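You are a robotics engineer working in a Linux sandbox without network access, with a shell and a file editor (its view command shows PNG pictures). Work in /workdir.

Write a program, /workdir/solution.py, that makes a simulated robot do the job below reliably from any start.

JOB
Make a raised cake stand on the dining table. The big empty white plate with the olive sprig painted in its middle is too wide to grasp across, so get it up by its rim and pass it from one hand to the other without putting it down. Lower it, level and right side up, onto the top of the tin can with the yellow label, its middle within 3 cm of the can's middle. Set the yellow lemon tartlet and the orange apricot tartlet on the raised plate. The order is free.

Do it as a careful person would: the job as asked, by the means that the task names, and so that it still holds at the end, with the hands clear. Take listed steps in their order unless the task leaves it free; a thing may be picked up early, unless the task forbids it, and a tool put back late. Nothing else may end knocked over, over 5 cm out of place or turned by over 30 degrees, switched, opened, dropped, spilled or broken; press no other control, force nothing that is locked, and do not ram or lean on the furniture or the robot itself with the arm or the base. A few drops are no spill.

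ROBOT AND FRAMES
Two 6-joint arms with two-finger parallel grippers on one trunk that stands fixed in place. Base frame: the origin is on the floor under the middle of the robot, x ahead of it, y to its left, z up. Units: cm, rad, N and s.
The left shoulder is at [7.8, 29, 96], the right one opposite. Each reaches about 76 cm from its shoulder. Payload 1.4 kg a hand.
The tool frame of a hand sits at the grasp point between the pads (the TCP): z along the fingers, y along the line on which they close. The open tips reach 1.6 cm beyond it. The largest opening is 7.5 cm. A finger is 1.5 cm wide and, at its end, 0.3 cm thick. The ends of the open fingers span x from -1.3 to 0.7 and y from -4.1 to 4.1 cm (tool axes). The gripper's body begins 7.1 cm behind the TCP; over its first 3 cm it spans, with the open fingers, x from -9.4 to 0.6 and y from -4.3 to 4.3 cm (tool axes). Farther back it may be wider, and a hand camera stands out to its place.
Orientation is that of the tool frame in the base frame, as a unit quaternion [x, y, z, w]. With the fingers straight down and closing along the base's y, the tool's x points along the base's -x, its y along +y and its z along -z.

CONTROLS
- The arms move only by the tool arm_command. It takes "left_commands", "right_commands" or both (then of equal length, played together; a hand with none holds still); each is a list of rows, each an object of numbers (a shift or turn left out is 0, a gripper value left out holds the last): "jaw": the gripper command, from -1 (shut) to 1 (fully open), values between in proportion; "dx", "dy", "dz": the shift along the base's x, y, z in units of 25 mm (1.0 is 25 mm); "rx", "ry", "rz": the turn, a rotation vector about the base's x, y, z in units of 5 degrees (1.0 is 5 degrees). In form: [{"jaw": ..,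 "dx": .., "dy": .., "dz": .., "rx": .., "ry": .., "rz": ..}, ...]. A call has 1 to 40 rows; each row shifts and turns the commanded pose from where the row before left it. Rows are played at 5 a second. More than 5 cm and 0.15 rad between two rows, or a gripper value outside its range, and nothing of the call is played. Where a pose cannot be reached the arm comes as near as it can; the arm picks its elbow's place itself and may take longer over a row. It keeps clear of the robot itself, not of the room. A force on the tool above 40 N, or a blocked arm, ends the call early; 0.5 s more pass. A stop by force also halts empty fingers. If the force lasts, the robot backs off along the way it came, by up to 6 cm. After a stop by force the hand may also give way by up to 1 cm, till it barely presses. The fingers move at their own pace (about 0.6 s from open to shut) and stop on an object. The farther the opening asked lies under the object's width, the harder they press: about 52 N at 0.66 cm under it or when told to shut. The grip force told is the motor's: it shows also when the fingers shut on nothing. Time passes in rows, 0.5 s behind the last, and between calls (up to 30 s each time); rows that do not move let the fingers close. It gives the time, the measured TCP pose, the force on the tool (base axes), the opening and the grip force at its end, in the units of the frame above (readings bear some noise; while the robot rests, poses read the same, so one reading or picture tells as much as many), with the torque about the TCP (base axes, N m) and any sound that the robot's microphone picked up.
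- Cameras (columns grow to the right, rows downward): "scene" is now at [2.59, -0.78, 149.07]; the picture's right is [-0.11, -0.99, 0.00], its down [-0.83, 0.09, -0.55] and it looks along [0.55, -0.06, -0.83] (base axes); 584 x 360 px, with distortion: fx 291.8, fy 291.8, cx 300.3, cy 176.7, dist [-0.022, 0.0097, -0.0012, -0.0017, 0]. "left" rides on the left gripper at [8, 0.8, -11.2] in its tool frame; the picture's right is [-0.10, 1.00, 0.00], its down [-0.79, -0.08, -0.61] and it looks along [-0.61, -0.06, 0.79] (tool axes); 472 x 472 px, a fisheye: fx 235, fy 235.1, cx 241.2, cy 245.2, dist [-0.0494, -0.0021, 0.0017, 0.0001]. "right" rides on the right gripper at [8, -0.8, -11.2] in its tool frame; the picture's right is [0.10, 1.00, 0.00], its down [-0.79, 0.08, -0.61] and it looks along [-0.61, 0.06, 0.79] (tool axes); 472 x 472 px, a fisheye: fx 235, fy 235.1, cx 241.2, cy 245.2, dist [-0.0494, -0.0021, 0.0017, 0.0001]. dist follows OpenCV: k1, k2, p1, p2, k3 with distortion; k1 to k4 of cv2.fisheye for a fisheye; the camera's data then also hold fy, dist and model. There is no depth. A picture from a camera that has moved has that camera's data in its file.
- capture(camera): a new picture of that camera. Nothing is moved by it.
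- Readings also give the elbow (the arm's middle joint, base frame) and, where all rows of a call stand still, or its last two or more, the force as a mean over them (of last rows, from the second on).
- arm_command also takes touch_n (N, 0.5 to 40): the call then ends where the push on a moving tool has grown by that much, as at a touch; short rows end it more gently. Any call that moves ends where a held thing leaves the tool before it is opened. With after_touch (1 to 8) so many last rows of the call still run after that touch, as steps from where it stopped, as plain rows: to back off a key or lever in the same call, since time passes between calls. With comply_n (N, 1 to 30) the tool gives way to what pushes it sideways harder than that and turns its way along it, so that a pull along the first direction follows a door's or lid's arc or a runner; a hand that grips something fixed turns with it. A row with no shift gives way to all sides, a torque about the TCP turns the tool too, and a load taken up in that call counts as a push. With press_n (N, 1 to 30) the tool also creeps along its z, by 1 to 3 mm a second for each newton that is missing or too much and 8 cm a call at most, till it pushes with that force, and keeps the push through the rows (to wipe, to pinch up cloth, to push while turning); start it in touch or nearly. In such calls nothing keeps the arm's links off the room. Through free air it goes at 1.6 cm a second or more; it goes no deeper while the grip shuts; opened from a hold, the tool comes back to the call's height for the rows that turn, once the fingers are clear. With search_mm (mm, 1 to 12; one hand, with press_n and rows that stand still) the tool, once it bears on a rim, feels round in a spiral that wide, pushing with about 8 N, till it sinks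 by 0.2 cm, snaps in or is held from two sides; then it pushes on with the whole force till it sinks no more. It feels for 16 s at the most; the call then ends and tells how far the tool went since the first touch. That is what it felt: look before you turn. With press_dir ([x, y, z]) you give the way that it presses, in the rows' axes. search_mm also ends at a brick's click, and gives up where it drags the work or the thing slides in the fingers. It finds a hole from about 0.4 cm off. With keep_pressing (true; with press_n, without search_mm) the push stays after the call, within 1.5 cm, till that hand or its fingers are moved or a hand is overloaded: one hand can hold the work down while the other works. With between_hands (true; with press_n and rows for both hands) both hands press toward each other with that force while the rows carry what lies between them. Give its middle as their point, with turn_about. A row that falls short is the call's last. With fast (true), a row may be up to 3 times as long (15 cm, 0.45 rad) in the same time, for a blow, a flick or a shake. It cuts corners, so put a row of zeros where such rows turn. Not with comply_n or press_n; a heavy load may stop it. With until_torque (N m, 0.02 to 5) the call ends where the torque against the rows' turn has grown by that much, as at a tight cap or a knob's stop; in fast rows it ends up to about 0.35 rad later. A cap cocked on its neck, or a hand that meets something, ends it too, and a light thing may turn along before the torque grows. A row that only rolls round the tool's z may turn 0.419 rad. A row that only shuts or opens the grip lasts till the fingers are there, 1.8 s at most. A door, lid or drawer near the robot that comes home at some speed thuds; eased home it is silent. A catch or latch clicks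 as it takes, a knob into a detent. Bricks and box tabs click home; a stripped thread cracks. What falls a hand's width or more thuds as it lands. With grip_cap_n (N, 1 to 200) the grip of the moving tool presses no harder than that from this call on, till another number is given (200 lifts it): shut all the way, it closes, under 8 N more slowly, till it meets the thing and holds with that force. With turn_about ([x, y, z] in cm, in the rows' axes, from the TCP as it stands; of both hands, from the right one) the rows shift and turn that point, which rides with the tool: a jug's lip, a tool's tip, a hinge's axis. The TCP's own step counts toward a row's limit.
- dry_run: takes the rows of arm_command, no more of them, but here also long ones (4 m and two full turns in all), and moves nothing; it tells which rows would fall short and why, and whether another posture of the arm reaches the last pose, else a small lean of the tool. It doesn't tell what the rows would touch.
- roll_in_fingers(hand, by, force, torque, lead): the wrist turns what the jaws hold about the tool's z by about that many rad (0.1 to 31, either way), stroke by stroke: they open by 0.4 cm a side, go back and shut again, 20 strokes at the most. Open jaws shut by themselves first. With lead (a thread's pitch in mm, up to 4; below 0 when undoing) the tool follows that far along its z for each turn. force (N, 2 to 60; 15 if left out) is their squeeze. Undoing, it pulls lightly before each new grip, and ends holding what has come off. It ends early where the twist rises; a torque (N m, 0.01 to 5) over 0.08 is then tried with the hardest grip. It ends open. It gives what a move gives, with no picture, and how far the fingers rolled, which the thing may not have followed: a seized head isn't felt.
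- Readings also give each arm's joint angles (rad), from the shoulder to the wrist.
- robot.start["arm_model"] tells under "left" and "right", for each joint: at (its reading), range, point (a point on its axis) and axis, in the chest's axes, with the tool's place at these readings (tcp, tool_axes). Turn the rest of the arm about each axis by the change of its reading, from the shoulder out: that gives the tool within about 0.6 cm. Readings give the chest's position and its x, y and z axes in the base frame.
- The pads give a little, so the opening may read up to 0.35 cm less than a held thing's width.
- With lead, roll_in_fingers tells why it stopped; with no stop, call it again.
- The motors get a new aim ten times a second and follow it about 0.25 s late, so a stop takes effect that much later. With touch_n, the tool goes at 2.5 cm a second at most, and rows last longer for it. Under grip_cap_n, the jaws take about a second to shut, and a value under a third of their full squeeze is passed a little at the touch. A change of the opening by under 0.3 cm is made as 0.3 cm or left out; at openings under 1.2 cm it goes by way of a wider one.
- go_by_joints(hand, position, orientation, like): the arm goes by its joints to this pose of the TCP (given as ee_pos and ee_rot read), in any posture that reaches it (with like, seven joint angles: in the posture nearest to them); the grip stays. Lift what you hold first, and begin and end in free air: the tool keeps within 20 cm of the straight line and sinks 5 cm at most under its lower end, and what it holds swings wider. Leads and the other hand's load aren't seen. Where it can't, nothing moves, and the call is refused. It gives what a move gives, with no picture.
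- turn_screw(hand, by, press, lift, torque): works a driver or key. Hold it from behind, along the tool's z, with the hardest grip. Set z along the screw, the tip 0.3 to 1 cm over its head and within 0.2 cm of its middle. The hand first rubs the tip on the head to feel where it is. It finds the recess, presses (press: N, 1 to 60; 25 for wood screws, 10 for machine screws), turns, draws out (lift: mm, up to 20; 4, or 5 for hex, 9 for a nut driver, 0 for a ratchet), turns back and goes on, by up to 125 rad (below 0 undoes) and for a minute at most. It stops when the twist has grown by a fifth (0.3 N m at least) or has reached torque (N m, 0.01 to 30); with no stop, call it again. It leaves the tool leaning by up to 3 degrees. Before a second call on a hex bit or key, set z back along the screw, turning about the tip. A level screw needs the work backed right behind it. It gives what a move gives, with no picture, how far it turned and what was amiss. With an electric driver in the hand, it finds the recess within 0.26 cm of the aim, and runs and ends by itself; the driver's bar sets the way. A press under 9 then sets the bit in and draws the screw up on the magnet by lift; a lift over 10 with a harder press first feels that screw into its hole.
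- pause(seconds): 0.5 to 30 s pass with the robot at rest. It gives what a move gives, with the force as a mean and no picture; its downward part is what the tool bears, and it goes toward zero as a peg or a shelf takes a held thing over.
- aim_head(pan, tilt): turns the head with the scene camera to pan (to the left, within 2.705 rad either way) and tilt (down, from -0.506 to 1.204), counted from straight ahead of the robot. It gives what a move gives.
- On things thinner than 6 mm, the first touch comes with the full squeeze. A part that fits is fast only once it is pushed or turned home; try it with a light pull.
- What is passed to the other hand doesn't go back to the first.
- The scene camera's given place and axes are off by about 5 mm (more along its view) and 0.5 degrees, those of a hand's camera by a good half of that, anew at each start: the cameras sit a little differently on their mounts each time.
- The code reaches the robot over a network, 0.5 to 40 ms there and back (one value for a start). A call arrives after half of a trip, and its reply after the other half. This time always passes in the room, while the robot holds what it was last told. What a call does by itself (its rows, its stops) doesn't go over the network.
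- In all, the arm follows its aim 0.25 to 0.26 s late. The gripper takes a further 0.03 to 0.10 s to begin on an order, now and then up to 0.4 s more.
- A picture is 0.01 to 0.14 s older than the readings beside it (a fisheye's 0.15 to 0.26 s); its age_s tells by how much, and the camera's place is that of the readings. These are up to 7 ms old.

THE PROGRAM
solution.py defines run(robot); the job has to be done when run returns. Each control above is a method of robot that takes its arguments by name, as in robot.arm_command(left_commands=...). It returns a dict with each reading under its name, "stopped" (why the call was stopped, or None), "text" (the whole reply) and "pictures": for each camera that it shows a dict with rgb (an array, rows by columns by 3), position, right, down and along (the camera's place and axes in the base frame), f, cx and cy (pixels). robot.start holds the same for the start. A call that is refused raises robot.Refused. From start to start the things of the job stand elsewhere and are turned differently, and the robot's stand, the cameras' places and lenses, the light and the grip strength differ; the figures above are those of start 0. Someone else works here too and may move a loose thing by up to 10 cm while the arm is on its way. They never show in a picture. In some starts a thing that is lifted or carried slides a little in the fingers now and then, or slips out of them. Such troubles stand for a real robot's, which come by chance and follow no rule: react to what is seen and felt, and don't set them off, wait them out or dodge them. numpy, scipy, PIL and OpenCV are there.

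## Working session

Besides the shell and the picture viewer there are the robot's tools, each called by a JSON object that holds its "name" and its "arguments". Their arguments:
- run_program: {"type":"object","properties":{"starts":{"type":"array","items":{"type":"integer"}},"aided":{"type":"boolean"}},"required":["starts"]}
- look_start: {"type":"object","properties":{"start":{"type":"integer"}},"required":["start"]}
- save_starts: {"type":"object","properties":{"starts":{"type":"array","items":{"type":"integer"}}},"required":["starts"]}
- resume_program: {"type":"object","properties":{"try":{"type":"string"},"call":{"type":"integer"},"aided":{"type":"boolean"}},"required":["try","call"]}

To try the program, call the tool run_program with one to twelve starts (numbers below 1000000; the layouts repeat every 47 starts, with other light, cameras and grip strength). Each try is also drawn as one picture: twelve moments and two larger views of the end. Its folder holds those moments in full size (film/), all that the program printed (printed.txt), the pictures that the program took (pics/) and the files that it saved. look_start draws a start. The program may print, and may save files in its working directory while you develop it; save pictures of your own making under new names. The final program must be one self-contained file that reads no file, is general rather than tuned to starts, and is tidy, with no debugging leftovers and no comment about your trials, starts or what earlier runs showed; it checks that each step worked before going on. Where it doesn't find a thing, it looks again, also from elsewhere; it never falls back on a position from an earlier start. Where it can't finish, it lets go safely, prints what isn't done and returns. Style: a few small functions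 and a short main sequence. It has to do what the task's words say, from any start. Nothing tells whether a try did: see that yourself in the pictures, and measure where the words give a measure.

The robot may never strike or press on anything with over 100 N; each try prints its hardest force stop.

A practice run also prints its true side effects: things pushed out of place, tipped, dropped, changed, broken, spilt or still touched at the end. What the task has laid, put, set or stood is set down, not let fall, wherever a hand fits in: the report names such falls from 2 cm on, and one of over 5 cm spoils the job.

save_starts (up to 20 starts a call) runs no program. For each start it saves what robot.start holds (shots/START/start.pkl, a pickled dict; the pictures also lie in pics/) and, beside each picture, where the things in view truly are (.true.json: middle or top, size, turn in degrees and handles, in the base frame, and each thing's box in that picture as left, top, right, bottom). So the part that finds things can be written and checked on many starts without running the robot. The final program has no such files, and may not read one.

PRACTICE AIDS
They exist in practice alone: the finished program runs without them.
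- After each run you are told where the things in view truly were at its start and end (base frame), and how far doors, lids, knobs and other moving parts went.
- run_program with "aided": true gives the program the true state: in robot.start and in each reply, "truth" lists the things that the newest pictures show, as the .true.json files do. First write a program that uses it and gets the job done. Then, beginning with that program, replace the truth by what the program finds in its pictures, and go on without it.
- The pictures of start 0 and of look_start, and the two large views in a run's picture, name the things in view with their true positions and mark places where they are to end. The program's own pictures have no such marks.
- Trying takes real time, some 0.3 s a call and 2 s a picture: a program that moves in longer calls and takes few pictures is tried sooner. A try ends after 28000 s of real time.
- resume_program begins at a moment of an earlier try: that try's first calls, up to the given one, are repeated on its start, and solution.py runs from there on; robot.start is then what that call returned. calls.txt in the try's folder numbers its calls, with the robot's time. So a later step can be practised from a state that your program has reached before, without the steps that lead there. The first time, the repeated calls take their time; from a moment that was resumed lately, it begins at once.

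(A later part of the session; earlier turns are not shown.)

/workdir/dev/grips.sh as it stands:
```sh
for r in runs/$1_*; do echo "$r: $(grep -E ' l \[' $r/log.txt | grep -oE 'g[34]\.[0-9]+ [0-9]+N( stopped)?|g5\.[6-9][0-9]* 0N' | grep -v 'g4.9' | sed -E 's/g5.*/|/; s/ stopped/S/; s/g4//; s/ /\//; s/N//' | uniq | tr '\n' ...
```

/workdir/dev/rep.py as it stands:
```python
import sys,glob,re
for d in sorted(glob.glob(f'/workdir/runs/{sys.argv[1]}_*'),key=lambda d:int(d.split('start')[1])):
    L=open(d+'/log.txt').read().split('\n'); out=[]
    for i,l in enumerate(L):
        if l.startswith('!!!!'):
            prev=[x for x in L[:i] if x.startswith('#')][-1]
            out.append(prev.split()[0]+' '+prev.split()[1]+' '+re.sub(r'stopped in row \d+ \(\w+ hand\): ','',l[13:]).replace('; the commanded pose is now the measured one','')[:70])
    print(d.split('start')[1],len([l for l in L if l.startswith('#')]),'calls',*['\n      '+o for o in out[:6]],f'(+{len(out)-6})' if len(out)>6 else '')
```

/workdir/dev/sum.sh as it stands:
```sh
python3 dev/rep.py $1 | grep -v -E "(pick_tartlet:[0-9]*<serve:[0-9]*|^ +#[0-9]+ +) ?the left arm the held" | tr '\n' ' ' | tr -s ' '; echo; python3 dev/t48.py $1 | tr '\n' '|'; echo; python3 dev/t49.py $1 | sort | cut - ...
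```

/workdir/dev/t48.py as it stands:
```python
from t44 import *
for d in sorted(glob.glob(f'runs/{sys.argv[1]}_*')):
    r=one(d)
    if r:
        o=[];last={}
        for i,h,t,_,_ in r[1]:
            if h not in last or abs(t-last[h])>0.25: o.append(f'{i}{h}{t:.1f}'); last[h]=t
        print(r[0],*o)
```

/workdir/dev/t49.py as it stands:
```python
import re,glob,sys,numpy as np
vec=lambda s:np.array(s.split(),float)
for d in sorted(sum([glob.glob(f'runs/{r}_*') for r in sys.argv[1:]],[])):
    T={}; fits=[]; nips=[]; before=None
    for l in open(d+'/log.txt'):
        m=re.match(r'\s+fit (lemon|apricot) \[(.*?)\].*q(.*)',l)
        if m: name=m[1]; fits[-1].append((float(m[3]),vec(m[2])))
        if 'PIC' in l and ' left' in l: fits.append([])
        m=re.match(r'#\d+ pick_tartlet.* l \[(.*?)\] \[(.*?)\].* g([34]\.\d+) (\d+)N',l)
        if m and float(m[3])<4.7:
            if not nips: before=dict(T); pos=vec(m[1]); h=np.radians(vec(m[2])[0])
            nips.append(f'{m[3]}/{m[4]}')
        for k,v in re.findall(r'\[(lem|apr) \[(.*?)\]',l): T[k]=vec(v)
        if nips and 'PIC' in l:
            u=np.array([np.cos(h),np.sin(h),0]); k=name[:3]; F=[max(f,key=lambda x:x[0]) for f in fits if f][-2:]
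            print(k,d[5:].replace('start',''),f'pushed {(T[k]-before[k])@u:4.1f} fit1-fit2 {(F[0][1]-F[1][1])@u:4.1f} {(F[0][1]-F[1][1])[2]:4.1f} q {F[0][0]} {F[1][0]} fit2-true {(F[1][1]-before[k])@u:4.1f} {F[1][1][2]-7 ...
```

{"name": "run_program", "arguments": {"starts": [2026,2054,2055,2056,2057,2058,2059,2060,2061,2062,2063,2064], "aided": true}}

```text
start 2026: the program ran to its end; ended at 274 s after 181 calls; force stops 0; side effects: none; picture: runs/070_start2026/film.png
truly, at the start (base frame, cm): dinner plate middle [54.3, -29.2, 77.4], turned 113.0 degrees; can of fruit middle [56.7, 6.5, 82.2], turned -158.0 degrees; lemon tartlet middle [48.4, 24.1, 78.1], turned -100.0 degrees; apricot tartlet middle [56.5, 24.8, 78.8], turned 5.0 degrees
truly, at the end (base frame, cm): dinner plate middle [56.6, 6.4, 88.9], turned 141.0 degrees; can of fruit middle [56.7, 6.5, 82.2], turned -158.0 degrees; lemon tartlet middle [56.9, 11.0, 90.5], turned -106.0 degrees; apricot tartlet middle [52.7, 4.7, 91.2], turned -9.0 degrees
Done.

start 2054: the program ran to its end; ended at 216 s after 139 calls; force stops 0; side effects: none; picture: runs/070_start2054/film.png
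truly, at the start (base frame, cm): dinner plate middle [56.1, -37.6, 77.4], turned 107.0 degrees; can of fruit middle [72.6, 0.9, 82.2], turned -176.0 degrees; lemon tartlet middle [53.1, 10.0, 78.1], turned -40.0 degrees; apricot tartlet middle [75.4, 11.8, 78.8], turned 47.0 degrees
truly, at the end (base frame, cm): dinner plate middle [73.4, 0.9, 88.9], turned 158.0 degrees; can of fruit middle [72.6, 0.9, 82.2], turned -176.0 degrees; lemon tartlet middle [72.5, 6.0, 90.5], turned -31.0 degrees; apricot tartlet middle [69.7, -0.6, 91.2], turned 51.0 degrees
Done.

start 2055: the program ran to its end; ended at 235 s after 155 calls; force stops 0; side effects: none; picture: runs/070_start2055/film.png
truly, at the start (base frame, cm): dinner plate middle [53.8, -29.2, 77.4], turned 13.0 degrees; can of fruit middle [72.0, 2.5, 82.2], turned 67.0 degrees; lemon tartlet middle [47.9, 19.3, 78.1], turned -125.0 degrees; apricot tartlet middle [55.9, 18.0, 78.8], turned 179.0 degrees
truly, at the end (base frame, cm): dinner plate middle [72.1, 2.7, 88.9], turned 47.0 degrees; can of fruit middle [72.0, 2.5, 82.2], turned 67.0 degrees; lemon tartlet middle [72.6, 7.3, 90.5], turned -114.0 degrees; apricot tartlet middle [68.1, 1.2, 91.2], turned 169.0 degrees
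Done.

start 2056: the program ran to its end; ended at 228 s after 147 calls; force stops 0; side effects: none; picture: runs/070_start2056/film.png
truly, at the start (base frame, cm): dinner plate middle [49.0, -33.8, 77.4], turned 72.0 degrees; can of fruit middle [50.6, -2.2, 82.2], turned -130.0 degrees; lemon tartlet middle [58.9, 12.1, 78.1], turned 154.0 degrees; apricot tartlet middle [69.8, 23.2, 78.8], turned -75.0 degrees
truly, at the end (base frame, cm): dinner plate middle [50.3, -2.3, 88.9], turned 96.0 degrees; can of fruit middle [50.6, -2.2, 82.2], turned -130.0 degrees; lemon tartlet middle [50.3, 3.2, 90.5], turned 138.0 degrees; apricot tartlet middle [46.1, -2.7, 91.2], turned -102.0 degrees
Done.

start 2057: the program ran to its end; ended at 284 s after 180 calls; force stops 2, the hardest at 44 N; side effects: none; picture: runs/070_start2057/film.png
truly, at the start (base frame, cm): dinner plate middle [52.4, -37.3, 77.4], turned -98.0 degrees; can of fruit middle [72.3, -9.1, 82.2], turned 107.0 degrees; lemon tartlet middle [47.4, -0.1, 78.1], turned -146.0 degrees; apricot tartlet middle [62.9, 26.5, 78.8], turned -27.0 degrees
truly, at the end (base frame, cm): dinner plate middle [71.6, -8.8, 88.9], turned -47.0 degrees; can of fruit middle [72.3, -9.1, 82.2], turned 107.0 degrees; lemon tartlet middle [71.9, -4.6, 90.5], turned -130.0 degrees; apricot tartlet middle [67.7, -10.9, 91.2], turned -45.0 degrees
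Done.

start 2058: the program ran to its end; ended at 206 s after 133 calls; force stops 0; side effects: none; picture: runs/070_start2058/film.png
truly, at the start (base frame, cm): dinner plate middle [53.7, -31.2, 77.4], turned 177.0 degrees; can of fruit middle [60.6, 0.0, 82.2], turned -91.0 degrees; lemon tartlet middle [51.4, 17.1, 78.1], turned -11.0 degrees; apricot tartlet middle [73.4, 19.1, 78.8], turned 165.0 degrees
truly, at the end (base frame, cm): dinner plate middle [60.5, 0.0, 88.9], turned -160.0 degrees; can of fruit middle [60.6, 0.0, 82.2], turned -91.0 degrees; lemon tartlet middle [61.8, 4.0, 90.5], turned -31.0 degrees; apricot tartlet middle [56.2, -1.4, 91.2], turned 136.0 degrees
Done.

start 2059: the program ran to its end; ended at 220 s after 141 calls; force stops 0; side effects: none; picture: runs/070_start2059/film.png
truly, at the start (base frame, cm): dinner plate middle [49.5, -38.0, 77.4], turned -26.0 degrees; can of fruit middle [66.9, -7.5, 82.2], turned -82.0 degrees; lemon tartlet middle [48.8, 22.1, 78.1], turned 63.0 degrees; apricot tartlet middle [67.4, 18.8, 78.8], turned -20.0 degrees
truly, at the end (base frame, cm): dinner plate middle [66.1, -7.4, 88.9], turned 19.0 degrees; can of fruit middle [66.9, -7.5, 82.2], turned -82.0 degrees; lemon tartlet middle [65.3, -2.8, 90.5], turned 60.0 degrees; apricot tartlet middle [62.2, -9.4, 91.2], turned -28.0 degrees
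Done.

start 2060: the program ran to its end; ended at 229 s after 147 calls; force stops 0; side effects: none; picture: runs/070_start2060/film.png
truly, at the start (base frame, cm): dinner plate middle [62.3, -25.6, 77.4], turned 91.0 degrees; can of fruit middle [58.5, 5.9, 82.2], turned 176.0 degrees; lemon tartlet middle [51.4, 19.7, 78.1], turned -94.0 degrees; apricot tartlet middle [64.4, 18.5, 78.8], turned -166.0 degrees
truly, at the end (base frame, cm): dinner plate middle [57.9, 5.8, 88.9], turned 115.0 degrees; can of fruit middle [58.5, 5.9, 82.2], turned 176.0 degrees; lemon tartlet middle [58.9, 9.5, 90.5], turned -113.0 degrees; apricot tartlet middle [54.0, 2.4, 91.2], turned -179.0 degrees
Done.

start 2061: the program ran to its end; ended at 229 s after 145 calls; force stops 0; side effects: none; picture: runs/070_start2061/film.png
truly, at the start (base frame, cm): dinner plate middle [55.6, -32.2, 77.4], turned -132.0 degrees; can of fruit middle [77.6, -9.2, 82.2], turned 126.0 degrees; lemon tartlet middle [51.0, 5.1, 78.1], turned -102.0 degrees; apricot tartlet middle [75.3, 19.0, 78.8], turned 164.0 degrees
truly, at the end (base frame, cm): dinner plate middle [77.3, -8.7, 88.9], turned -65.0 degrees; can of fruit middle [77.6, -9.2, 82.2], turned 126.0 degrees; lemon tartlet middle [74.3, -5.4, 90.5], turned -63.0 degrees; apricot tartlet middle [75.4, -13.4, 91.2], turned 176.0 degrees
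Done.

start 2062: the program ran to its end; ended at 227 s after 142 calls; force stops 0; side effects: none; picture: runs/070_start2062/film.png
truly, at the start (base frame, cm): dinner plate middle [49.3, -39.5, 77.4], turned 24.0 degrees; can of fruit middle [66.6, -12.7, 82.2], turned -28.0 degrees; lemon tartlet middle [49.6, 16.2, 78.1], turned -175.0 degrees; apricot tartlet middle [68.1, 22.8, 78.8], turned 54.0 degrees
truly, at the end (base frame, cm): dinner plate middle [66.5, -12.7, 88.9], turned 58.0 degrees; can of fruit middle [66.6, -12.7, 82.2], turned -28.0 degrees; lemon tartlet middle [67.2, -8.1, 90.5], turned 173.0 degrees; apricot tartlet middle [62.4, -14.2, 91.2], turned 34.0 degrees
Done.

start 2063: the program ran to its end; ended at 380 s after 244 calls; force stops 0; side effects: lemon tartlet tipped; lemon tartlet on the floor; lemon tartlet was dropped, not set down; picture: runs/070_start2063/film.png
truly, at the start (base frame, cm): dinner plate middle [54.1, -41.0, 77.4], turned -24.0 degrees; can of fruit middle [68.5, 0.4, 82.2], turned 88.0 degrees; lemon tartlet middle [52.3, 11.0, 78.1], turned 115.0 degrees; apricot tartlet middle [58.2, 24.0, 78.8], turned 71.0 degrees
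truly, at the end (base frame, cm): dinner plate middle [67.8, 0.6, 88.9], turned 21.0 degrees; can of fruit middle [68.5, 0.4, 82.2], turned 88.0 degrees; apricot tartlet middle [68.7, 4.9, 91.2], turned 52.0 degrees
Not done: the lemon tartlet is not on the raised plate

start 2064: the program ran to its end; ended at 321 s after 205 calls; force stops 0; side effects: none; picture: runs/070_start2064/film.png
truly, at the start (base frame, cm): dinner plate middle [52.1, -28.5, 77.4], turned -21.0 degrees; can of fruit middle [65.8, -4.2, 82.2], turned 111.0 degrees; lemon tartlet middle [53.4, -0.5, 78.1], turned -74.0 degrees; apricot tartlet middle [60.2, 21.2, 78.8], turned -179.0 degrees
truly, at the end (base frame, cm): dinner plate middle [65.8, -4.1, 88.9], turned -1.0 degrees; can of fruit middle [65.8, -4.2, 82.2], turned 111.0 degrees; lemon tartlet middle [66.6, -0.4, 90.5], turned -76.0 degrees; apricot tartlet middle [61.6, -7.0, 91.2], turned 158.0 degrees
Done.
```

```bash
cd /workdir; mkdir -p dev/v5; cp src/* dev/v5; sh dev/grips.sh 070 | awk '{o=$1; p=""; for(i=2;i<=NF;i++){split($i,a,"/"); if(a[1]!=p || $i ~ /S/){o=o" "$i}; p=a[1]} print o}'; sh dev/sum.sh 070 | head -1 | cut -c1-1800; grep -v "fit " runs/070_start2063/log.txt | grep -B2 -A16 -m1 -E "l \[.* g4\.[0-4]" | cut -c1-170; echo; grep -v "fit " runs/070_start2057/log.txt | grep -B4 -E "^#.*force" | cut -c1-230
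```

```text
2026: .29/5 | .43/4 | .22/1S |
2054: .29/5 | .18/2S |
2055: .31/8 | .22/1S |
2056: .32/6 .28/5 | .21/1S |
2057: .29/5 | .22/1S |
2058: .33/7 | .22/2S .2/1 |
2059: .29/5 | .21/1 |
2060: .3/5 | .23/1S |
2061: .29/5 | .21/1S |
2062: .32/5 | .14/2 .26/0 |
2063: | .16/3 | .22/7 | .22/1S |
2064: .32/6 | .27/8 | .08/1S |
2026 177 calls #45 raise_tartlet:881<place_tartlet:889 the left arm the held thing left the tool 2054 136 calls 2055 151 calls #40 pick_tartlet:866<serve:906 the lemon tartlet is not where it was 2056 144 calls 2057 175 calls #19 scoop:713<lift_plate:764 the right arm the force on the tool passed its limit at 40 N (the read #37 scoop:713<lift_plate:764 the right arm the force on the tool passed its limit at 44 N (the read 2058 130 calls 2059 138 calls 2060 143 calls #69 pick_tartlet:866<serve:906 the apricot tartlet is not where it was 2061 142 calls 2062 139 calls 2063 236 calls #42 pick_tartlet:873<serve:906 the fingers get no hold on the lemon tartlet #61 raise_tartlet:881<place_tartlet:889 the left arm the held thing left the tool #107 pick_tartlet:866<serve:906 the lemon tartlet is not where it was #125 raise_tartlet:885<place_tartlet:889 the left arm the held thing left the tool #161 spot_tartlet:839<pick_tartlet:858 the lemon tartlet is not to be seen 2064 200 calls #38 pick_tartlet:866<serve:906 the lemon tartlet is not where it was #56 raise_tartlet:881<place_tartlet:889 the left arm the held thing left the tool 
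#57 pick_tartlet:866<serve:906 PIC22 left
#58 pick_tartlet:872<serve:906 t92 l [51.9 10.9 80.5] [-22  44   0] F[-3  1  2] g7.49 0N 
#59 pick_tartlet:873<serve:906 t97 l [52.1 10.8 80.6] [-22  44   0] F[-3  1  2] g4.16 3N 
#60 carry:677<pick_tartlet:875 PIC23 scene [lem [51.7 11.9 76.5] 1]
#61 raise_tartlet:881<place_tartlet:889 t98 l [51.1 11.1 84. ] [-22  44   0] F[ 1  0 -1] g2.51 0N stopped in row 5 (left hand): the held thing left the tool; the commande
!!!! TROUBLE the left arm stopped in row 5 (left hand): the held thing left the tool; the commanded pose is now the measured one
#63 raise_tartlet:881<place_tartlet:889 t103 l [47.1 12.9 96.4] [-23  45   0] F[ 0  2 -3] g0.0 31N 
#64 raise_tartlet:885<place_tartlet:889 t105 l [ 41.5  13.  105. ] [-38  44  -1] F[ 0  0 -2] g0.0 31N 
#65 carry:677<place_tartlet:890 PIC24 scene [din [ 53.7 -41.4  94.7] 6] [lem [51.5 12.  76.5] 0]
#66 carry:685<place_tartlet:890 t108 r [ 44.1 -34.3  95.5] [27 11 90] F[-1 -2 -2] g0.33 60N 
#67 carry:686<place_tartlet:890 PIC25 scene [din [ 53.2 -29.8  93.6] 1]
#68 carry:685<place_tartlet:890 t111 r [ 44.9 -24.3  95.5] [43  9 91] F[-3  0 -4] g0.33 60N 
#69 carry:686<place_tartlet:890 PIC26 scene [din [ 52.8 -17.3  93.7] 2]
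#70 carry:685<place_tartlet:890 t114 r [ 46.2 -14.2  96.1] [60  9 90] F[-4  0 -5] g0.33 60N 
#71 carry:686<place_tartlet:890 PIC27 scene [din [51.8 -5.4 94.4] 2]
#72 carry:685<place_tartlet:890 t115 r [ 46.1 -14.1  95.4] [60 11 91] F[-1  0 -8] g0.33 60N 
#73 carry:686<place_tartlet:890 PIC28 scene [din [51.5 -5.1 93.2] 2]
#74 carry:685<place_tartlet:890 t116 r [ 46.4 -14.2  96.1] [59 11 89] F[ 1  0 -8] g0.33 61N 
#75 carry:686<place_tartlet:890 PIC29 scene [din [51.9 -5.3 93.9] 1]

#15 scoop:713<lift_plate:764 t27 r [ 42.  -42.   79.2] [24 19 88] F[-18  -6   7] g3.0 0N 
#16 scoop:710<lift_plate:764 PIC5 right
#17 scoop:713<lift_plate:764 t29 r [ 42.1 -41.8  79.2] [24 19 90] F[-29 -10  11] g3.0 1N 
#18 scoop:710<lift_plate:764 PIC6 right
#19 scoop:713<lift_plate:764 t31 r [ 41.9 -41.5  79.3] [26 18 92] F[-1 -2  1] g3.0 0N stopped in row 3 (right hand): the force on the tool passed its limit at 40 N (the readings are from after the stop); the commanded pose is now 
--
#33 scoop:708<lift_plate:764 t58 r [ 41.8 -42.5  79.2] [25 19 84] F[-5  0  5] g3.0 0N  NOTE stops so far: 1, the hardest at 40 N
#34 scoop:710<lift_plate:764 PIC11 right [din [ 52.8 -37.1  76.5] 0]
#35 scoop:713<lift_plate:764 t60 r [ 42.1 -42.2  79.2] [24 19 88] F[-22  -6  10] g3.0 0N  NOTE stops so far: 1, the hardest at 40 N
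#36 scoop:710<lift_plate:764 PIC12 right
#37 scoop:713<lift_plate:764 t62 r [ 42.  -41.7  79.5] [26 19 91] F[-1 -1  1] g3.0 1N stopped in row 5 (right hand): the force on the tool passed its limit at 44 N (the readings are from after the stop); the commanded pose is now 
```

```bash
cd /workdir && sh dev/sum.sh 070 | grep -E "^lem"; grep -E "^#(3[6-9]|4[0-2]|5[4-9]|11[5-9]|12[0-5]) " -A5 runs/070_start2063/log.txt | grep -E "left$|left \[|crust| l \[|fit lemon" | cut -c1-150 | head -60; grep -v "fit " runs/070_start2057/log.txt | grep -E "scoop|pinch" | grep " r \[" | cut -c1-110 | sed -n '1,8p;18,30p'
```

```text
lem 070_2026 pushed -0.0 fit1-fit2  0.1  0.0 q 0.82 0.78 fit2-true  0.1  0.4 tcp-fit2  0.1 1.9 4.43/4
lem 070_2026 pushed -0.0 fit1-fit2  0.2 -0.1 q 0.71 0.74 fit2-true  0.2  0.4 tcp-fit2  0.5 1.8 4.29/5
lem 070_2054 pushed -0.0 fit1-fit2  0.6 -0.7 q 0.72 0.65 fit2-true -0.3 -0.1 tcp-fit2  0.5 1.6 4.29/5
lem 070_2055 pushed  0.2 fit1-fit2  0.3 -0.1 q 0.65 0.69 fit2-true  0.4  0.6 tcp-fit2  0.1 1.9 4.31/8
lem 070_2056 pushed  0.1 fit1-fit2 -1.0 -0.2 q 0.72 0.77 fit2-true  0.7 -1.4 tcp-fit2 -0.5 2.0 4.32/6
lem 070_2057 pushed  0.0 fit1-fit2  0.7  0.2 q 0.72 0.57 fit2-true  0.5  1.3 tcp-fit2  0.3 2.0 4.29/5
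lem 070_2058 pushed -0.0 fit1-fit2 -0.1  0.1 q 0.85 0.83 fit2-true -0.2  0.5 tcp-fit2  0.1 1.8 4.33/7
lem 070_2059 pushed -0.1 fit1-fit2 -0.1 -0.5 q 0.85 0.7 fit2-true  1.0 -0.8 tcp-fit2 -0.2 2.1 4.29/5
lem 070_2060 pushed -0.0 fit1-fit2  0.4 -0.3 q 0.67 0.82 fit2-true -0.3  0.3 tcp-fit2  0.1 1.7 4.3/5
lem 070_2061 pushed  0.0 fit1-fit2 -0.2 -0.7 q 0.77 0.76 fit2-true  0.5 -1.4 tcp-fit2 -0.1 2.0 4.29/5
lem 070_2062 pushed  0.0 fit1-fit2  0.4 -0.5 q 0.74 0.75 fit2-true  0.1  0.1 tcp-fit2  0.0 1.8 4.32/5
lem 070_2063 pushed  0.0 fit1-fit2  0.7  0.1 q 0.75 0.77 fit2-true  0.4  2.0 tcp-fit2  0.4 2.1 4.16/3
lem 070_2063 pushed -0.0 fit1-fit2  0.3  0.2 q 0.82 0.68 fit2-true  0.5  2.1 tcp-fit2  0.1 1.8 4.22/7
lem 070_2064 pushed -0.0 fit1-fit2 -0.7  0.3 q 0.72 0.6 fit2-true  0.8 -0.7 tcp-fit2 -0.7 2.4 4.27/8
lem 070_2064 pushed -0.1 fit1-fit2  0.4 -0.7 q 0.82 0.66 fit2-true  0.7 -0.4 tcp-fit2 -0.4 2.4 4.32/6
#36 pick_tartlet:865<serve:906 t51 l [48.5 11.8 90.3] [-23  44   0] F[1 0 2] g7.49 0N 
#37 pick_tartlet:866<serve:906 PIC15 left
      fit lemon [53.  10.2 78.6] ax[0. 0.] q0.74
      fit lemon [53.  10.2 78.6] ax[0. 0.] q0.74
      fit lemon with crust [53.  10.1 78.9] ax[0. 0.] q0.77
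#38 pick_tartlet:865<serve:906 t53 l [51.  11.1 85.3] [-23  45   0] F[-4  1  0] g7.49 0N 
#39 pick_tartlet:865<serve:906 t54 l [51.4 10.8 85.4] [-23  44   0] F[-3  1  0] g7.49 0N 
#40 pick_tartlet:866<serve:906 PIC16 left
      fit lemon [52.4 10.4 78.5] ax[0. 0.] q0.74
      fit lemon [52.4 10.4 78.5] ax[0. 0.] q0.76
      fit lemon with crust [52.7 10.2 78.5] ax[0. 0.] q0.84
#41 pick_tartlet:872<serve:906 t56 l [52.6 10.3 80.4] [-23  44   0] F[-3  2  2] g7.49 0N 
#42 pick_tartlet:873<serve:906 t64 l [53.3  9.9 81. ] [-23  42   0] F[-1  1  2] g0.0 46N 
#44 withdraw:916<clear_hands:930 t67 l [53.2  9.9 80.9] [-23  42   0] F[-1  0  2] g5.81 0N 
#45 withdraw:921<clear_hands:930 t72 l [ 46.3  12.9 103.1] [-23  44   0] F[ 0  0 -2] g5.81 0N 
#46 withdraw:923<clear_hands:930 t77 l [ 22.   48.9 102.9] [31 79  2] F[2 0 1] g5.81 0N 
#54 pick_tartlet:866<serve:906 PIC21 left
      fit lemon [52.3 10.6 78.6] ax[0. 0.] q0.75
      fit lemon [52.3 10.7 78.6] ax[0. 0.] q0.74
      fit lemon with crust [52.4 10.6 78.9] ax[0. 0.] q0.82
#55 pick_tartlet:865<serve:906 t88 l [50.2 11.4 85.1] [-23  45   0] F[-4  2  1] g7.49 0N 
#56 pick_tartlet:865<serve:906 t89 l [50.9 11.2 85.5] [-23  44   0] F[-3  1  0] g7.49 0N 
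#57 pick_tartlet:866<serve:906 PIC22 left
      fit lemon [51.7 11.  78.5] ax[0. 0.] q0.76
      fit lemon [51.7 11.  78.5] ax[0. 0.] q0.77
      fit lemon with crust [52.1 10.8 78.5] ax[0. 0.] q0.88
#58 pick_tartlet:872<serve:906 t92 l [51.9 10.9 80.5] [-22  44   0] F[-3  1  2] g7.49 0N 
#59 pick_tartlet:873<serve:906 t97 l [52.1 10.8 80.6] [-22  44   0] F[-3  1  2] g4.16 3N 
#61 raise_tartlet:881<place_tartlet:889 t98 l [51.1 11.1 84. ] [-22  44   0] F[ 1  0 -1] g2.51 0N stopped in row 5 (left hand): the held thing left th
#63 raise_tartlet:881<place_tartlet:889 t103 l [47.1 12.9 96.4] [-23  45   0] F[ 0  2 -3] g0.0 31N 
#115 pick_tartlet:863<serve:906 t178 l [44.9  7.6 98. ] [-30  44   0] F[-2  2  1] g7.49 0N 
#116 pick_tartlet:865<serve:906 t180 l [47.1  6.5 90.5] [-30  44   0] F[-2  1  1] g7.49 0N 
#117 pick_tartlet:866<serve:906 PIC48 left
      fit lemon [50.4  4.9 78.9] ax[0. 0.] q0.78
      fit lemon [50.4  4.8 78.8] ax[0. 0.] q0.82
      fit lemon with crust [50.5  4.7 79. ] ax[0. 0.] q0.88
#118 pick_tartlet:865<serve:906 t181 l [48.7  5.7 85.3] [-30  45   0] F[-3  2  2] g7.49 0N 
#119 pick_tartlet:865<serve:906 t183 l [49.2  5.4 85.9] [-30  44   0] F[-3  2  1] g7.49 0N 
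#120 pick_tartlet:866<serve:906 PIC49 left
      fit lemon [50.1  5.  78.6] ax[0. 0.] q0.65
      fit lemon [50.2  5.  78.6] ax[0. 0.] q0.68
      fit lemon with crust [50.4  4.8 78.6] ax[0. 0.] q0.86
#121 pick_tartlet:872<serve:906 t185 l [50.1  5.  80.3] [-30  44   0] F[-4  1  2] g7.49 0N 
#122 pick_tartlet:873<serve:906 t190 l [50.3  5.  80.4] [-30  44   0] F[-4  1  1] g4.22 7N 
#124 raise_tartlet:881<place_tartlet:889 t194 l [45.8  7.5 96. ] [-30  46   0] F[ 0 -1 -3] g4.22 7N 
#125 raise_tartlet:885<place_tartlet:889 t196 l [ 44.2   9.5 100.4] [-33  44   0] F[ 2 -1  1] g2.01 0N stopped in row 4 (left hand): the held thing le
#127 raise_tartlet:885<place_tartlet:889 t199 l [ 41.4  13.1 104.1] [-38  45   0] F[ 0 -1 -3] g0.0 6N 
#6 scoop:702<lift_plate:764 t17 r [ 36.9 -45.1  87.5] [25 20 87] F[-1  0  2] g3.0 0N 
#8 scoop:705<lift_plate:764 t19 r [ 37.2 -44.8  82.5] [25 19 84] F[-2 -1  3] g3.0 0N 
#10 scoop:705<lift_plate:764 t21 r [ 37.7 -44.2  80.3] [25 18 84] F[-1 -1  1] g3.0 0N 
#12 scoop:707<lift_plate:764 t24 r [ 41.4 -42.2  79.9] [25 19 86] F[-2  0  1] g3.0 1N 
#13 scoop:708<lift_plate:764 t25 r [ 41.7 -42.3  79.1] [25 19 85] F[-2 -1  3] g3.0 0N 
#15 scoop:713<lift_plate:764 t27 r [ 42.  -42.   79.2] [24 19 88] F[-18  -6   7] g3.0 0N 
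#17 scoop:713<lift_plate:764 t29 r [ 42.1 -41.8  79.2] [24 19 90] F[-29 -10  11] g3.0 1N 
#19 scoop:713<lift_plate:764 t31 r [ 41.9 -41.5  79.3] [26 18 92] F[-1 -2  1] g3.0 0N stopped in row 3 (right 
#45 scoop:705<lift_plate:764 t82 r [ 37.6 -44.6  82.4] [25 19 85] F[-1  0  3] g3.0 0N  NOTE stops so far: 2, t
#47 scoop:705<lift_plate:764 t84 r [ 38.2 -44.   80.3] [25 18 85] F[-2  0  1] g3.0 0N  NOTE stops so far: 2, t
#49 scoop:707<lift_plate:764 t87 r [ 42.  -42.2  80. ] [25 20 85] F[-3  0  1] g3.0 0N  NOTE stops so far: 2, t
#50 scoop:708<lift_plate:764 t88 r [ 42.2 -42.3  79.4] [25 19 84] F[-3  1  3] g3.0 0N  NOTE stops so far: 2, t
#52 scoop:713<lift_plate:764 t90 r [ 43.4 -41.4  79.5] [25 19 85] F[-4 -1  4] g3.0 0N  NOTE stops so far: 2, t
#54 pinch:692<scoop:716 t92 r [ 43.8 -41.4  79.8] [25 17 84] F[-2 -1  2] g0.33 50N  NOTE stops so far: 2, the 
```

```bash
cd /workdir && ls && cat build.sh && wc -l src/*.py && cat src/a_base.py src/c_arm.py
```

```text
build.sh
dev
pics
runs
shots
solution.py
src
start0
#!/bin/sh
cd /workdir; cat src/a_base.py src/b_vision.py src/c_arm.py src/d_task.py > solution.py
[ "$1" = final ] || cat dev/hook.py >> solution.py
python3 -c "import ast;ast.parse(open('/workdir/solution.py').read())"
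   69 src/a_base.py
  217 src/b_vision.py
  178 src/c_arm.py
  508 src/d_task.py
  972 total
"""Builds a cake stand: plate up by its rim, from hand to hand, onto the can, two tartlets on it.

Units are cm, rad and N, in the robot's base frame.
"""
from collections import namedtuple
from contextlib import suppress
from itertools import product

import cv2
import numpy as np
from scipy.ndimage import maximum_filter
from scipy.optimize import least_squares
from scipy.spatial.transform import Rotation

deg = np.radians
UP = np.array([0.0, 0.0, 1.0])
DINING_HEIGHT = 76.0            # first guess of the table's top; the plate's outline gives the real one

# All things are round: rings of (radius, height), counted from the middle of their foot.
SHAPES = {
    "plate": np.array([(7.0, 0.0), (12.42, 1.45), (12.42, 1.8)]),
    "can": np.array([(4.25, 0.0), (4.25, 11.5)]),
    "lemon": np.array([(1.55, 1.65), (1.85, 2.1), (1.45, 2.7), (0.5, 3.15)]),      # the fruit, which stands out most
    "lemon with crust": np.array([(1.88, 0.0), (2.26, 1.53), (1.48, 2.75), (0.5, 3.2)]),
    "apricot": np.array([(1.65, 0.0), (2.22, 3.05), (1.7, 4.0), (0.55, 4.6)]),
}
PLATE_WEIGHT, PLATE_FLOOR = 4.5, 0.8
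TARTLETS = ("lemon", "apricot")

Seen = namedtuple("Seen", "foot axis quality")


class Trouble(Exception):
    """A step did not work out."""


def level_at(foot):
    return Seen(foot, UP, 1.0)


def unit(v):
    return v / np.linalg.norm(v, axis=-1, keepdims=True)


def bearing(angle):
    return np.array([np.cos(angle), np.sin(angle), 0.0])


def direction(start, goal):
    return np.arctan2(goal[1] - start[1], goal[0] - start[0])


def apart(a, b):
    """Horizontal distance."""
    return float(np.hypot(a[0] - b[0], a[1] - b[1]))


def turn(vector):
    return Rotation.from_rotvec(vector).as_matrix()


def tipping(axis):
    """The shortest turn that takes the vertical to this axis."""
    return turn(np.cross(UP, axis) / np.sinc(tilt(axis) / np.pi))


def tilt(axis):
    return float(np.arccos(np.clip(axis[2], -1, 1)))



# ---------------------------------------------------------------- moving

def grip_frame(heading, pitch, roll=0.0):
    """Tool axes with the fingers along heading, pitched down; at roll 0 the camera is underneath."""
    along = np.cos(pitch) * bearing(heading) - np.sin(pitch) * UP
    across = bearing(heading + np.pi / 2)
    return np.column_stack([np.cross(across, along), across, along]) @ turn(roll * UP)


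def turn_between(first, second):
    return Rotation.from_matrix(second @ first.T).as_rotvec()


def moved(pose, step):
    return pose[0] + step[:3], turn(step[3:]) @ pose[1]


def eased(count):
    return (1 - np.cos(np.pi * np.arange(1, count + 1) / count)) / 2


def rows_for(step, count):
    """A shift and turn as so many equal rows."""
    row = step / count / np.repeat([2.5, deg(5)], 3)
    return [dict(zip(("dx", "dy", "dz", "rx", "ry", "rz"), map(float, row)))] * count


def jaw_row(gap):
    return {"jaw": float(gap) / 3.75 - 1}


class Arm:
    """One arm: its geometry, its moves and its camera. A pose is (position, matrix of the tool's axes)."""

    UPPER, FORE, BEND, WRIST, HAND, OFFSET = 26.4, 25.22, 0.24, 7.4, 16.62, 4.4
    STIFFNESS = np.array([9000, 9000, 9000, 850, 750, 750])     # N cm / rad
    CAMERA = np.array([8.9, 0, -12.4])                          # middle of its housing, in the tool's axes
    STAND = np.array([17, 44, 87])                              # upper front corner of the robot's stand
    FULL_GRIP = 200

    def __init__(self, robot, name, readings):
        self.robot, self.name, self.readings = robot, name, readings
        self.side = 1 if name == "left" else -1
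        self.base = np.array(readings["chest position"]) + [6, 30 * self.side, 0]
        self.load = None

    @property
    def pose(self):
        return (np.array(self.readings[f"{self.name}_ee_pos"]),
                Rotation.from_quat(self.readings[f"{self.name}_ee_rot"]).as_matrix())

    @property
    def gap(self):
        return self.readings[f"{self.name}_finger_gap"]

    @property
    def squeeze(self):
        return self.readings[f"{self.name}_grip_force"]

    def joints(self, position, axes):
        """The joint angles of a pose, and by how much the arm could stretch farther."""
        x, z = axes[:, 0], axes[:, 2]
        wrist = position - self.HAND * z - self.OFFSET * x - self.base
        swivel = np.arctan2(wrist[1], wrist[0])
        out = bearing(swivel)
        dip = np.arctan2(z @ out, z[2]) % (2 * np.pi)
        far, high = wrist @ out - self.WRIST * np.sin(dip) - 2, wrist[2] - self.WRIST * np.cos(dip)
        span = np.hypot(far, high)
        elbow = np.arccos(np.clip((span ** 2 - self.UPPER ** 2 - self.FORE ** 2) / (2 * self.UPPER * self.FORE), -1, 1))
        shoulder = np.arctan2(far, high) - np.arctan2(self.FORE * np.sin(elbow), self.UPPER + self.FORE * np.cos(elbow))
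        plain = np.cos(dip) * out - np.sin(dip) * UP
        angles = [swivel, shoulder, elbow, dip - shoulder - elbow - self.BEND,
                  np.arcsin(z @ bearing(swivel + np.pi / 2)), np.arctan2(np.cross(plain, x) @ z, plain @ x)]
        return np.array(angles), self.UPPER + self.FORE - span

    def pose_at(self, angles):
        swivel, shoulder, elbow, nod, yaw, roll = angles
        link = lambda angle: np.sin(angle) * bearing(swivel) + np.cos(angle) * UP
        dip = shoulder + elbow + self.BEND + nod
        wrist = (self.base + 2 * bearing(swivel) + self.UPPER * link(shoulder)
                 + self.FORE * link(shoulder + elbow) + self.WRIST * link(dip))
        z = np.cos(yaw) * link(dip) + np.sin(yaw) * bearing(swivel + np.pi / 2)
        x = turn(roll * z) @ link(dip + np.pi / 2)
        return wrist + self.HAND * z + self.OFFSET * x, np.column_stack([x, np.cross(z, x), z])

    def ease(self, *poses):
        """The least distance, in rad, from the arm's limits over these poses; below 0 is out of reach."""
        margins = []
        for position, axes in poses:
            (_, shoulder, elbow, nod, yaw, roll), stretch = self.joints(position, axes)
            off_stand = np.linalg.norm(np.maximum(np.abs(position + axes @ self.CAMERA) - self.STAND, 0)) - 2.5
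            margins += [2 - shoulder, 2.7 - elbow, 1.4 - abs(nod), 2 * (1.4 - abs(yaw)), 2 - abs(roll),
                        stretch / 10, off_stand / 10]
        return min(margins)

    def within_reach(self, pose):
        """The pose, drawn in as far as the stretched arm needs."""
        lacking = max(0.2 - self.joints(*pose)[1], 0)
        return pose[0] - lacking * bearing(direction(self.base, pose[0])), pose[1]

    def sag(self, pose, middle):
        """The shift and turn by which the soft joints give under a plate whose middle (tool axes) is this."""
        angles = self.joints(*pose)[0]
        position, axes = self.pose_at(angles)
        nudged = [self.pose_at(angles + 1e-3 * joint) for joint in np.eye(6)]
        levers = np.array([(position - place + (axes - turned) @ middle)[2] for place, turned in nudged]) / 1e-3
        place, turned = self.pose_at(angles + PLATE_WEIGHT * levers / self.STIFFNESS)
        return np.append(place - position, turn_between(axes, turned))

    def command(self, rows, **options):
        for first in range(0, len(rows), 40):
            reply = self.robot.arm_command(**{f"{self.name}_commands": rows[first:first + 40]}, **options)
            self.readings.update(reply)
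            if reply["stopped"]:
                raise Trouble(f"the {self.name} arm {reply['stopped']}")

    def follow(self, poses, gap=None, **options):
        rows, (position, axes) = [], self.pose
        jaw = {} if gap is None else jaw_row(gap)
        for goal, goal_axes in poses:
            step = np.append(goal - position, turn_between(axes, goal_axes))
            count = int(max(np.linalg.norm(step[:3]) / 4, np.linalg.norm(step[3:]) / 0.14)) + 1
            rows += [{**row, **jaw} for row in rows_for(step, count)]
            position, axes = goal, goal_axes
        self.command(rows + [{}], **options)

    def line(self, goal, goal_axes=None, speed=10, **options):
        """A straight move that starts and ends softly."""
        position, axes = self.pose
        twist = np.zeros(3) if goal_axes is None else turn_between(axes, goal_axes)
        count = int(5 * (np.linalg.norm(goal - position) + 25 * np.linalg.norm(twist)) / speed) + 2
        self.follow([(position + s * (goal - position), turn(s * twist) @ axes) for s in eased(count)], **options)

    def shift(self, offset, **options):
        self.line(self.pose[0] + offset, **options)

    def settle(self, goal, goal_axes, **options):
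        """A straight move, and another one for what the soft joints left over."""
        self.line(goal, goal_axes, **options)
        if np.linalg.norm(goal - self.pose[0]) > 0.25:
            self.line(goal, goal_axes, **options)

    def swing(self, goal, goal_axes, **options):
        """A long move through free air, joint by joint; the arm swivels where it is drawn in the most."""
        start, end = self.joints(*self.pose)[0], self.joints(goal, goal_axes)[0]
        outward = apart(goal, self.base) > apart(self.pose[0], self.base)
        via = np.append(end[0], start[1:]) if outward else np.append(start[0], end[1:])
        self.follow([self.pose_at(first + s * (last - first)) for first, last in ((start, via), (via, end))
                     for s in eased(int(np.abs(last - first).max() / 0.1) + 2)], **options)

    def park(self):
        """Out of the head camera's way."""
        place = self.base + [16, 19 * self.side, 6]
        if np.linalg.norm(place - self.pose[0]) > 3:
            self.swing(place, grip_frame(deg(30) * self.side, deg(80)))

    def shut(self, force=FULL_GRIP):
        self.command([jaw_row(0)] * (5 if force == self.FULL_GRIP else 12), grip_cap_n=force)

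    def nip(self, gap):
        """Closes on a soft thing to this opening, from a little wider."""
        with suppress(Trouble):     # fingers that sink into it may stop the call as if it were gone
            self.command([jaw_row(gap + 0.4)] * 5 + [jaw_row(gap)] * 3, grip_cap_n=self.FULL_GRIP)
        self.readings.update(self.robot.pause(seconds=0.5))

    def open(self, gap):
        """Opens the fingers little by little."""
        self.load = None
        for _ in range(4):
            if self.gap < gap - 0.4:
                self.command([jaw_row(width) for width in np.linspace(self.gap, gap, 7)[1:]] + [{}])
        if self.gap < gap - 1.5:
            raise Trouble(f"the {self.name} hand does not open")

    def look(self):
        return View(self.robot.capture(camera=self.name)["pictures"][self.name])
```

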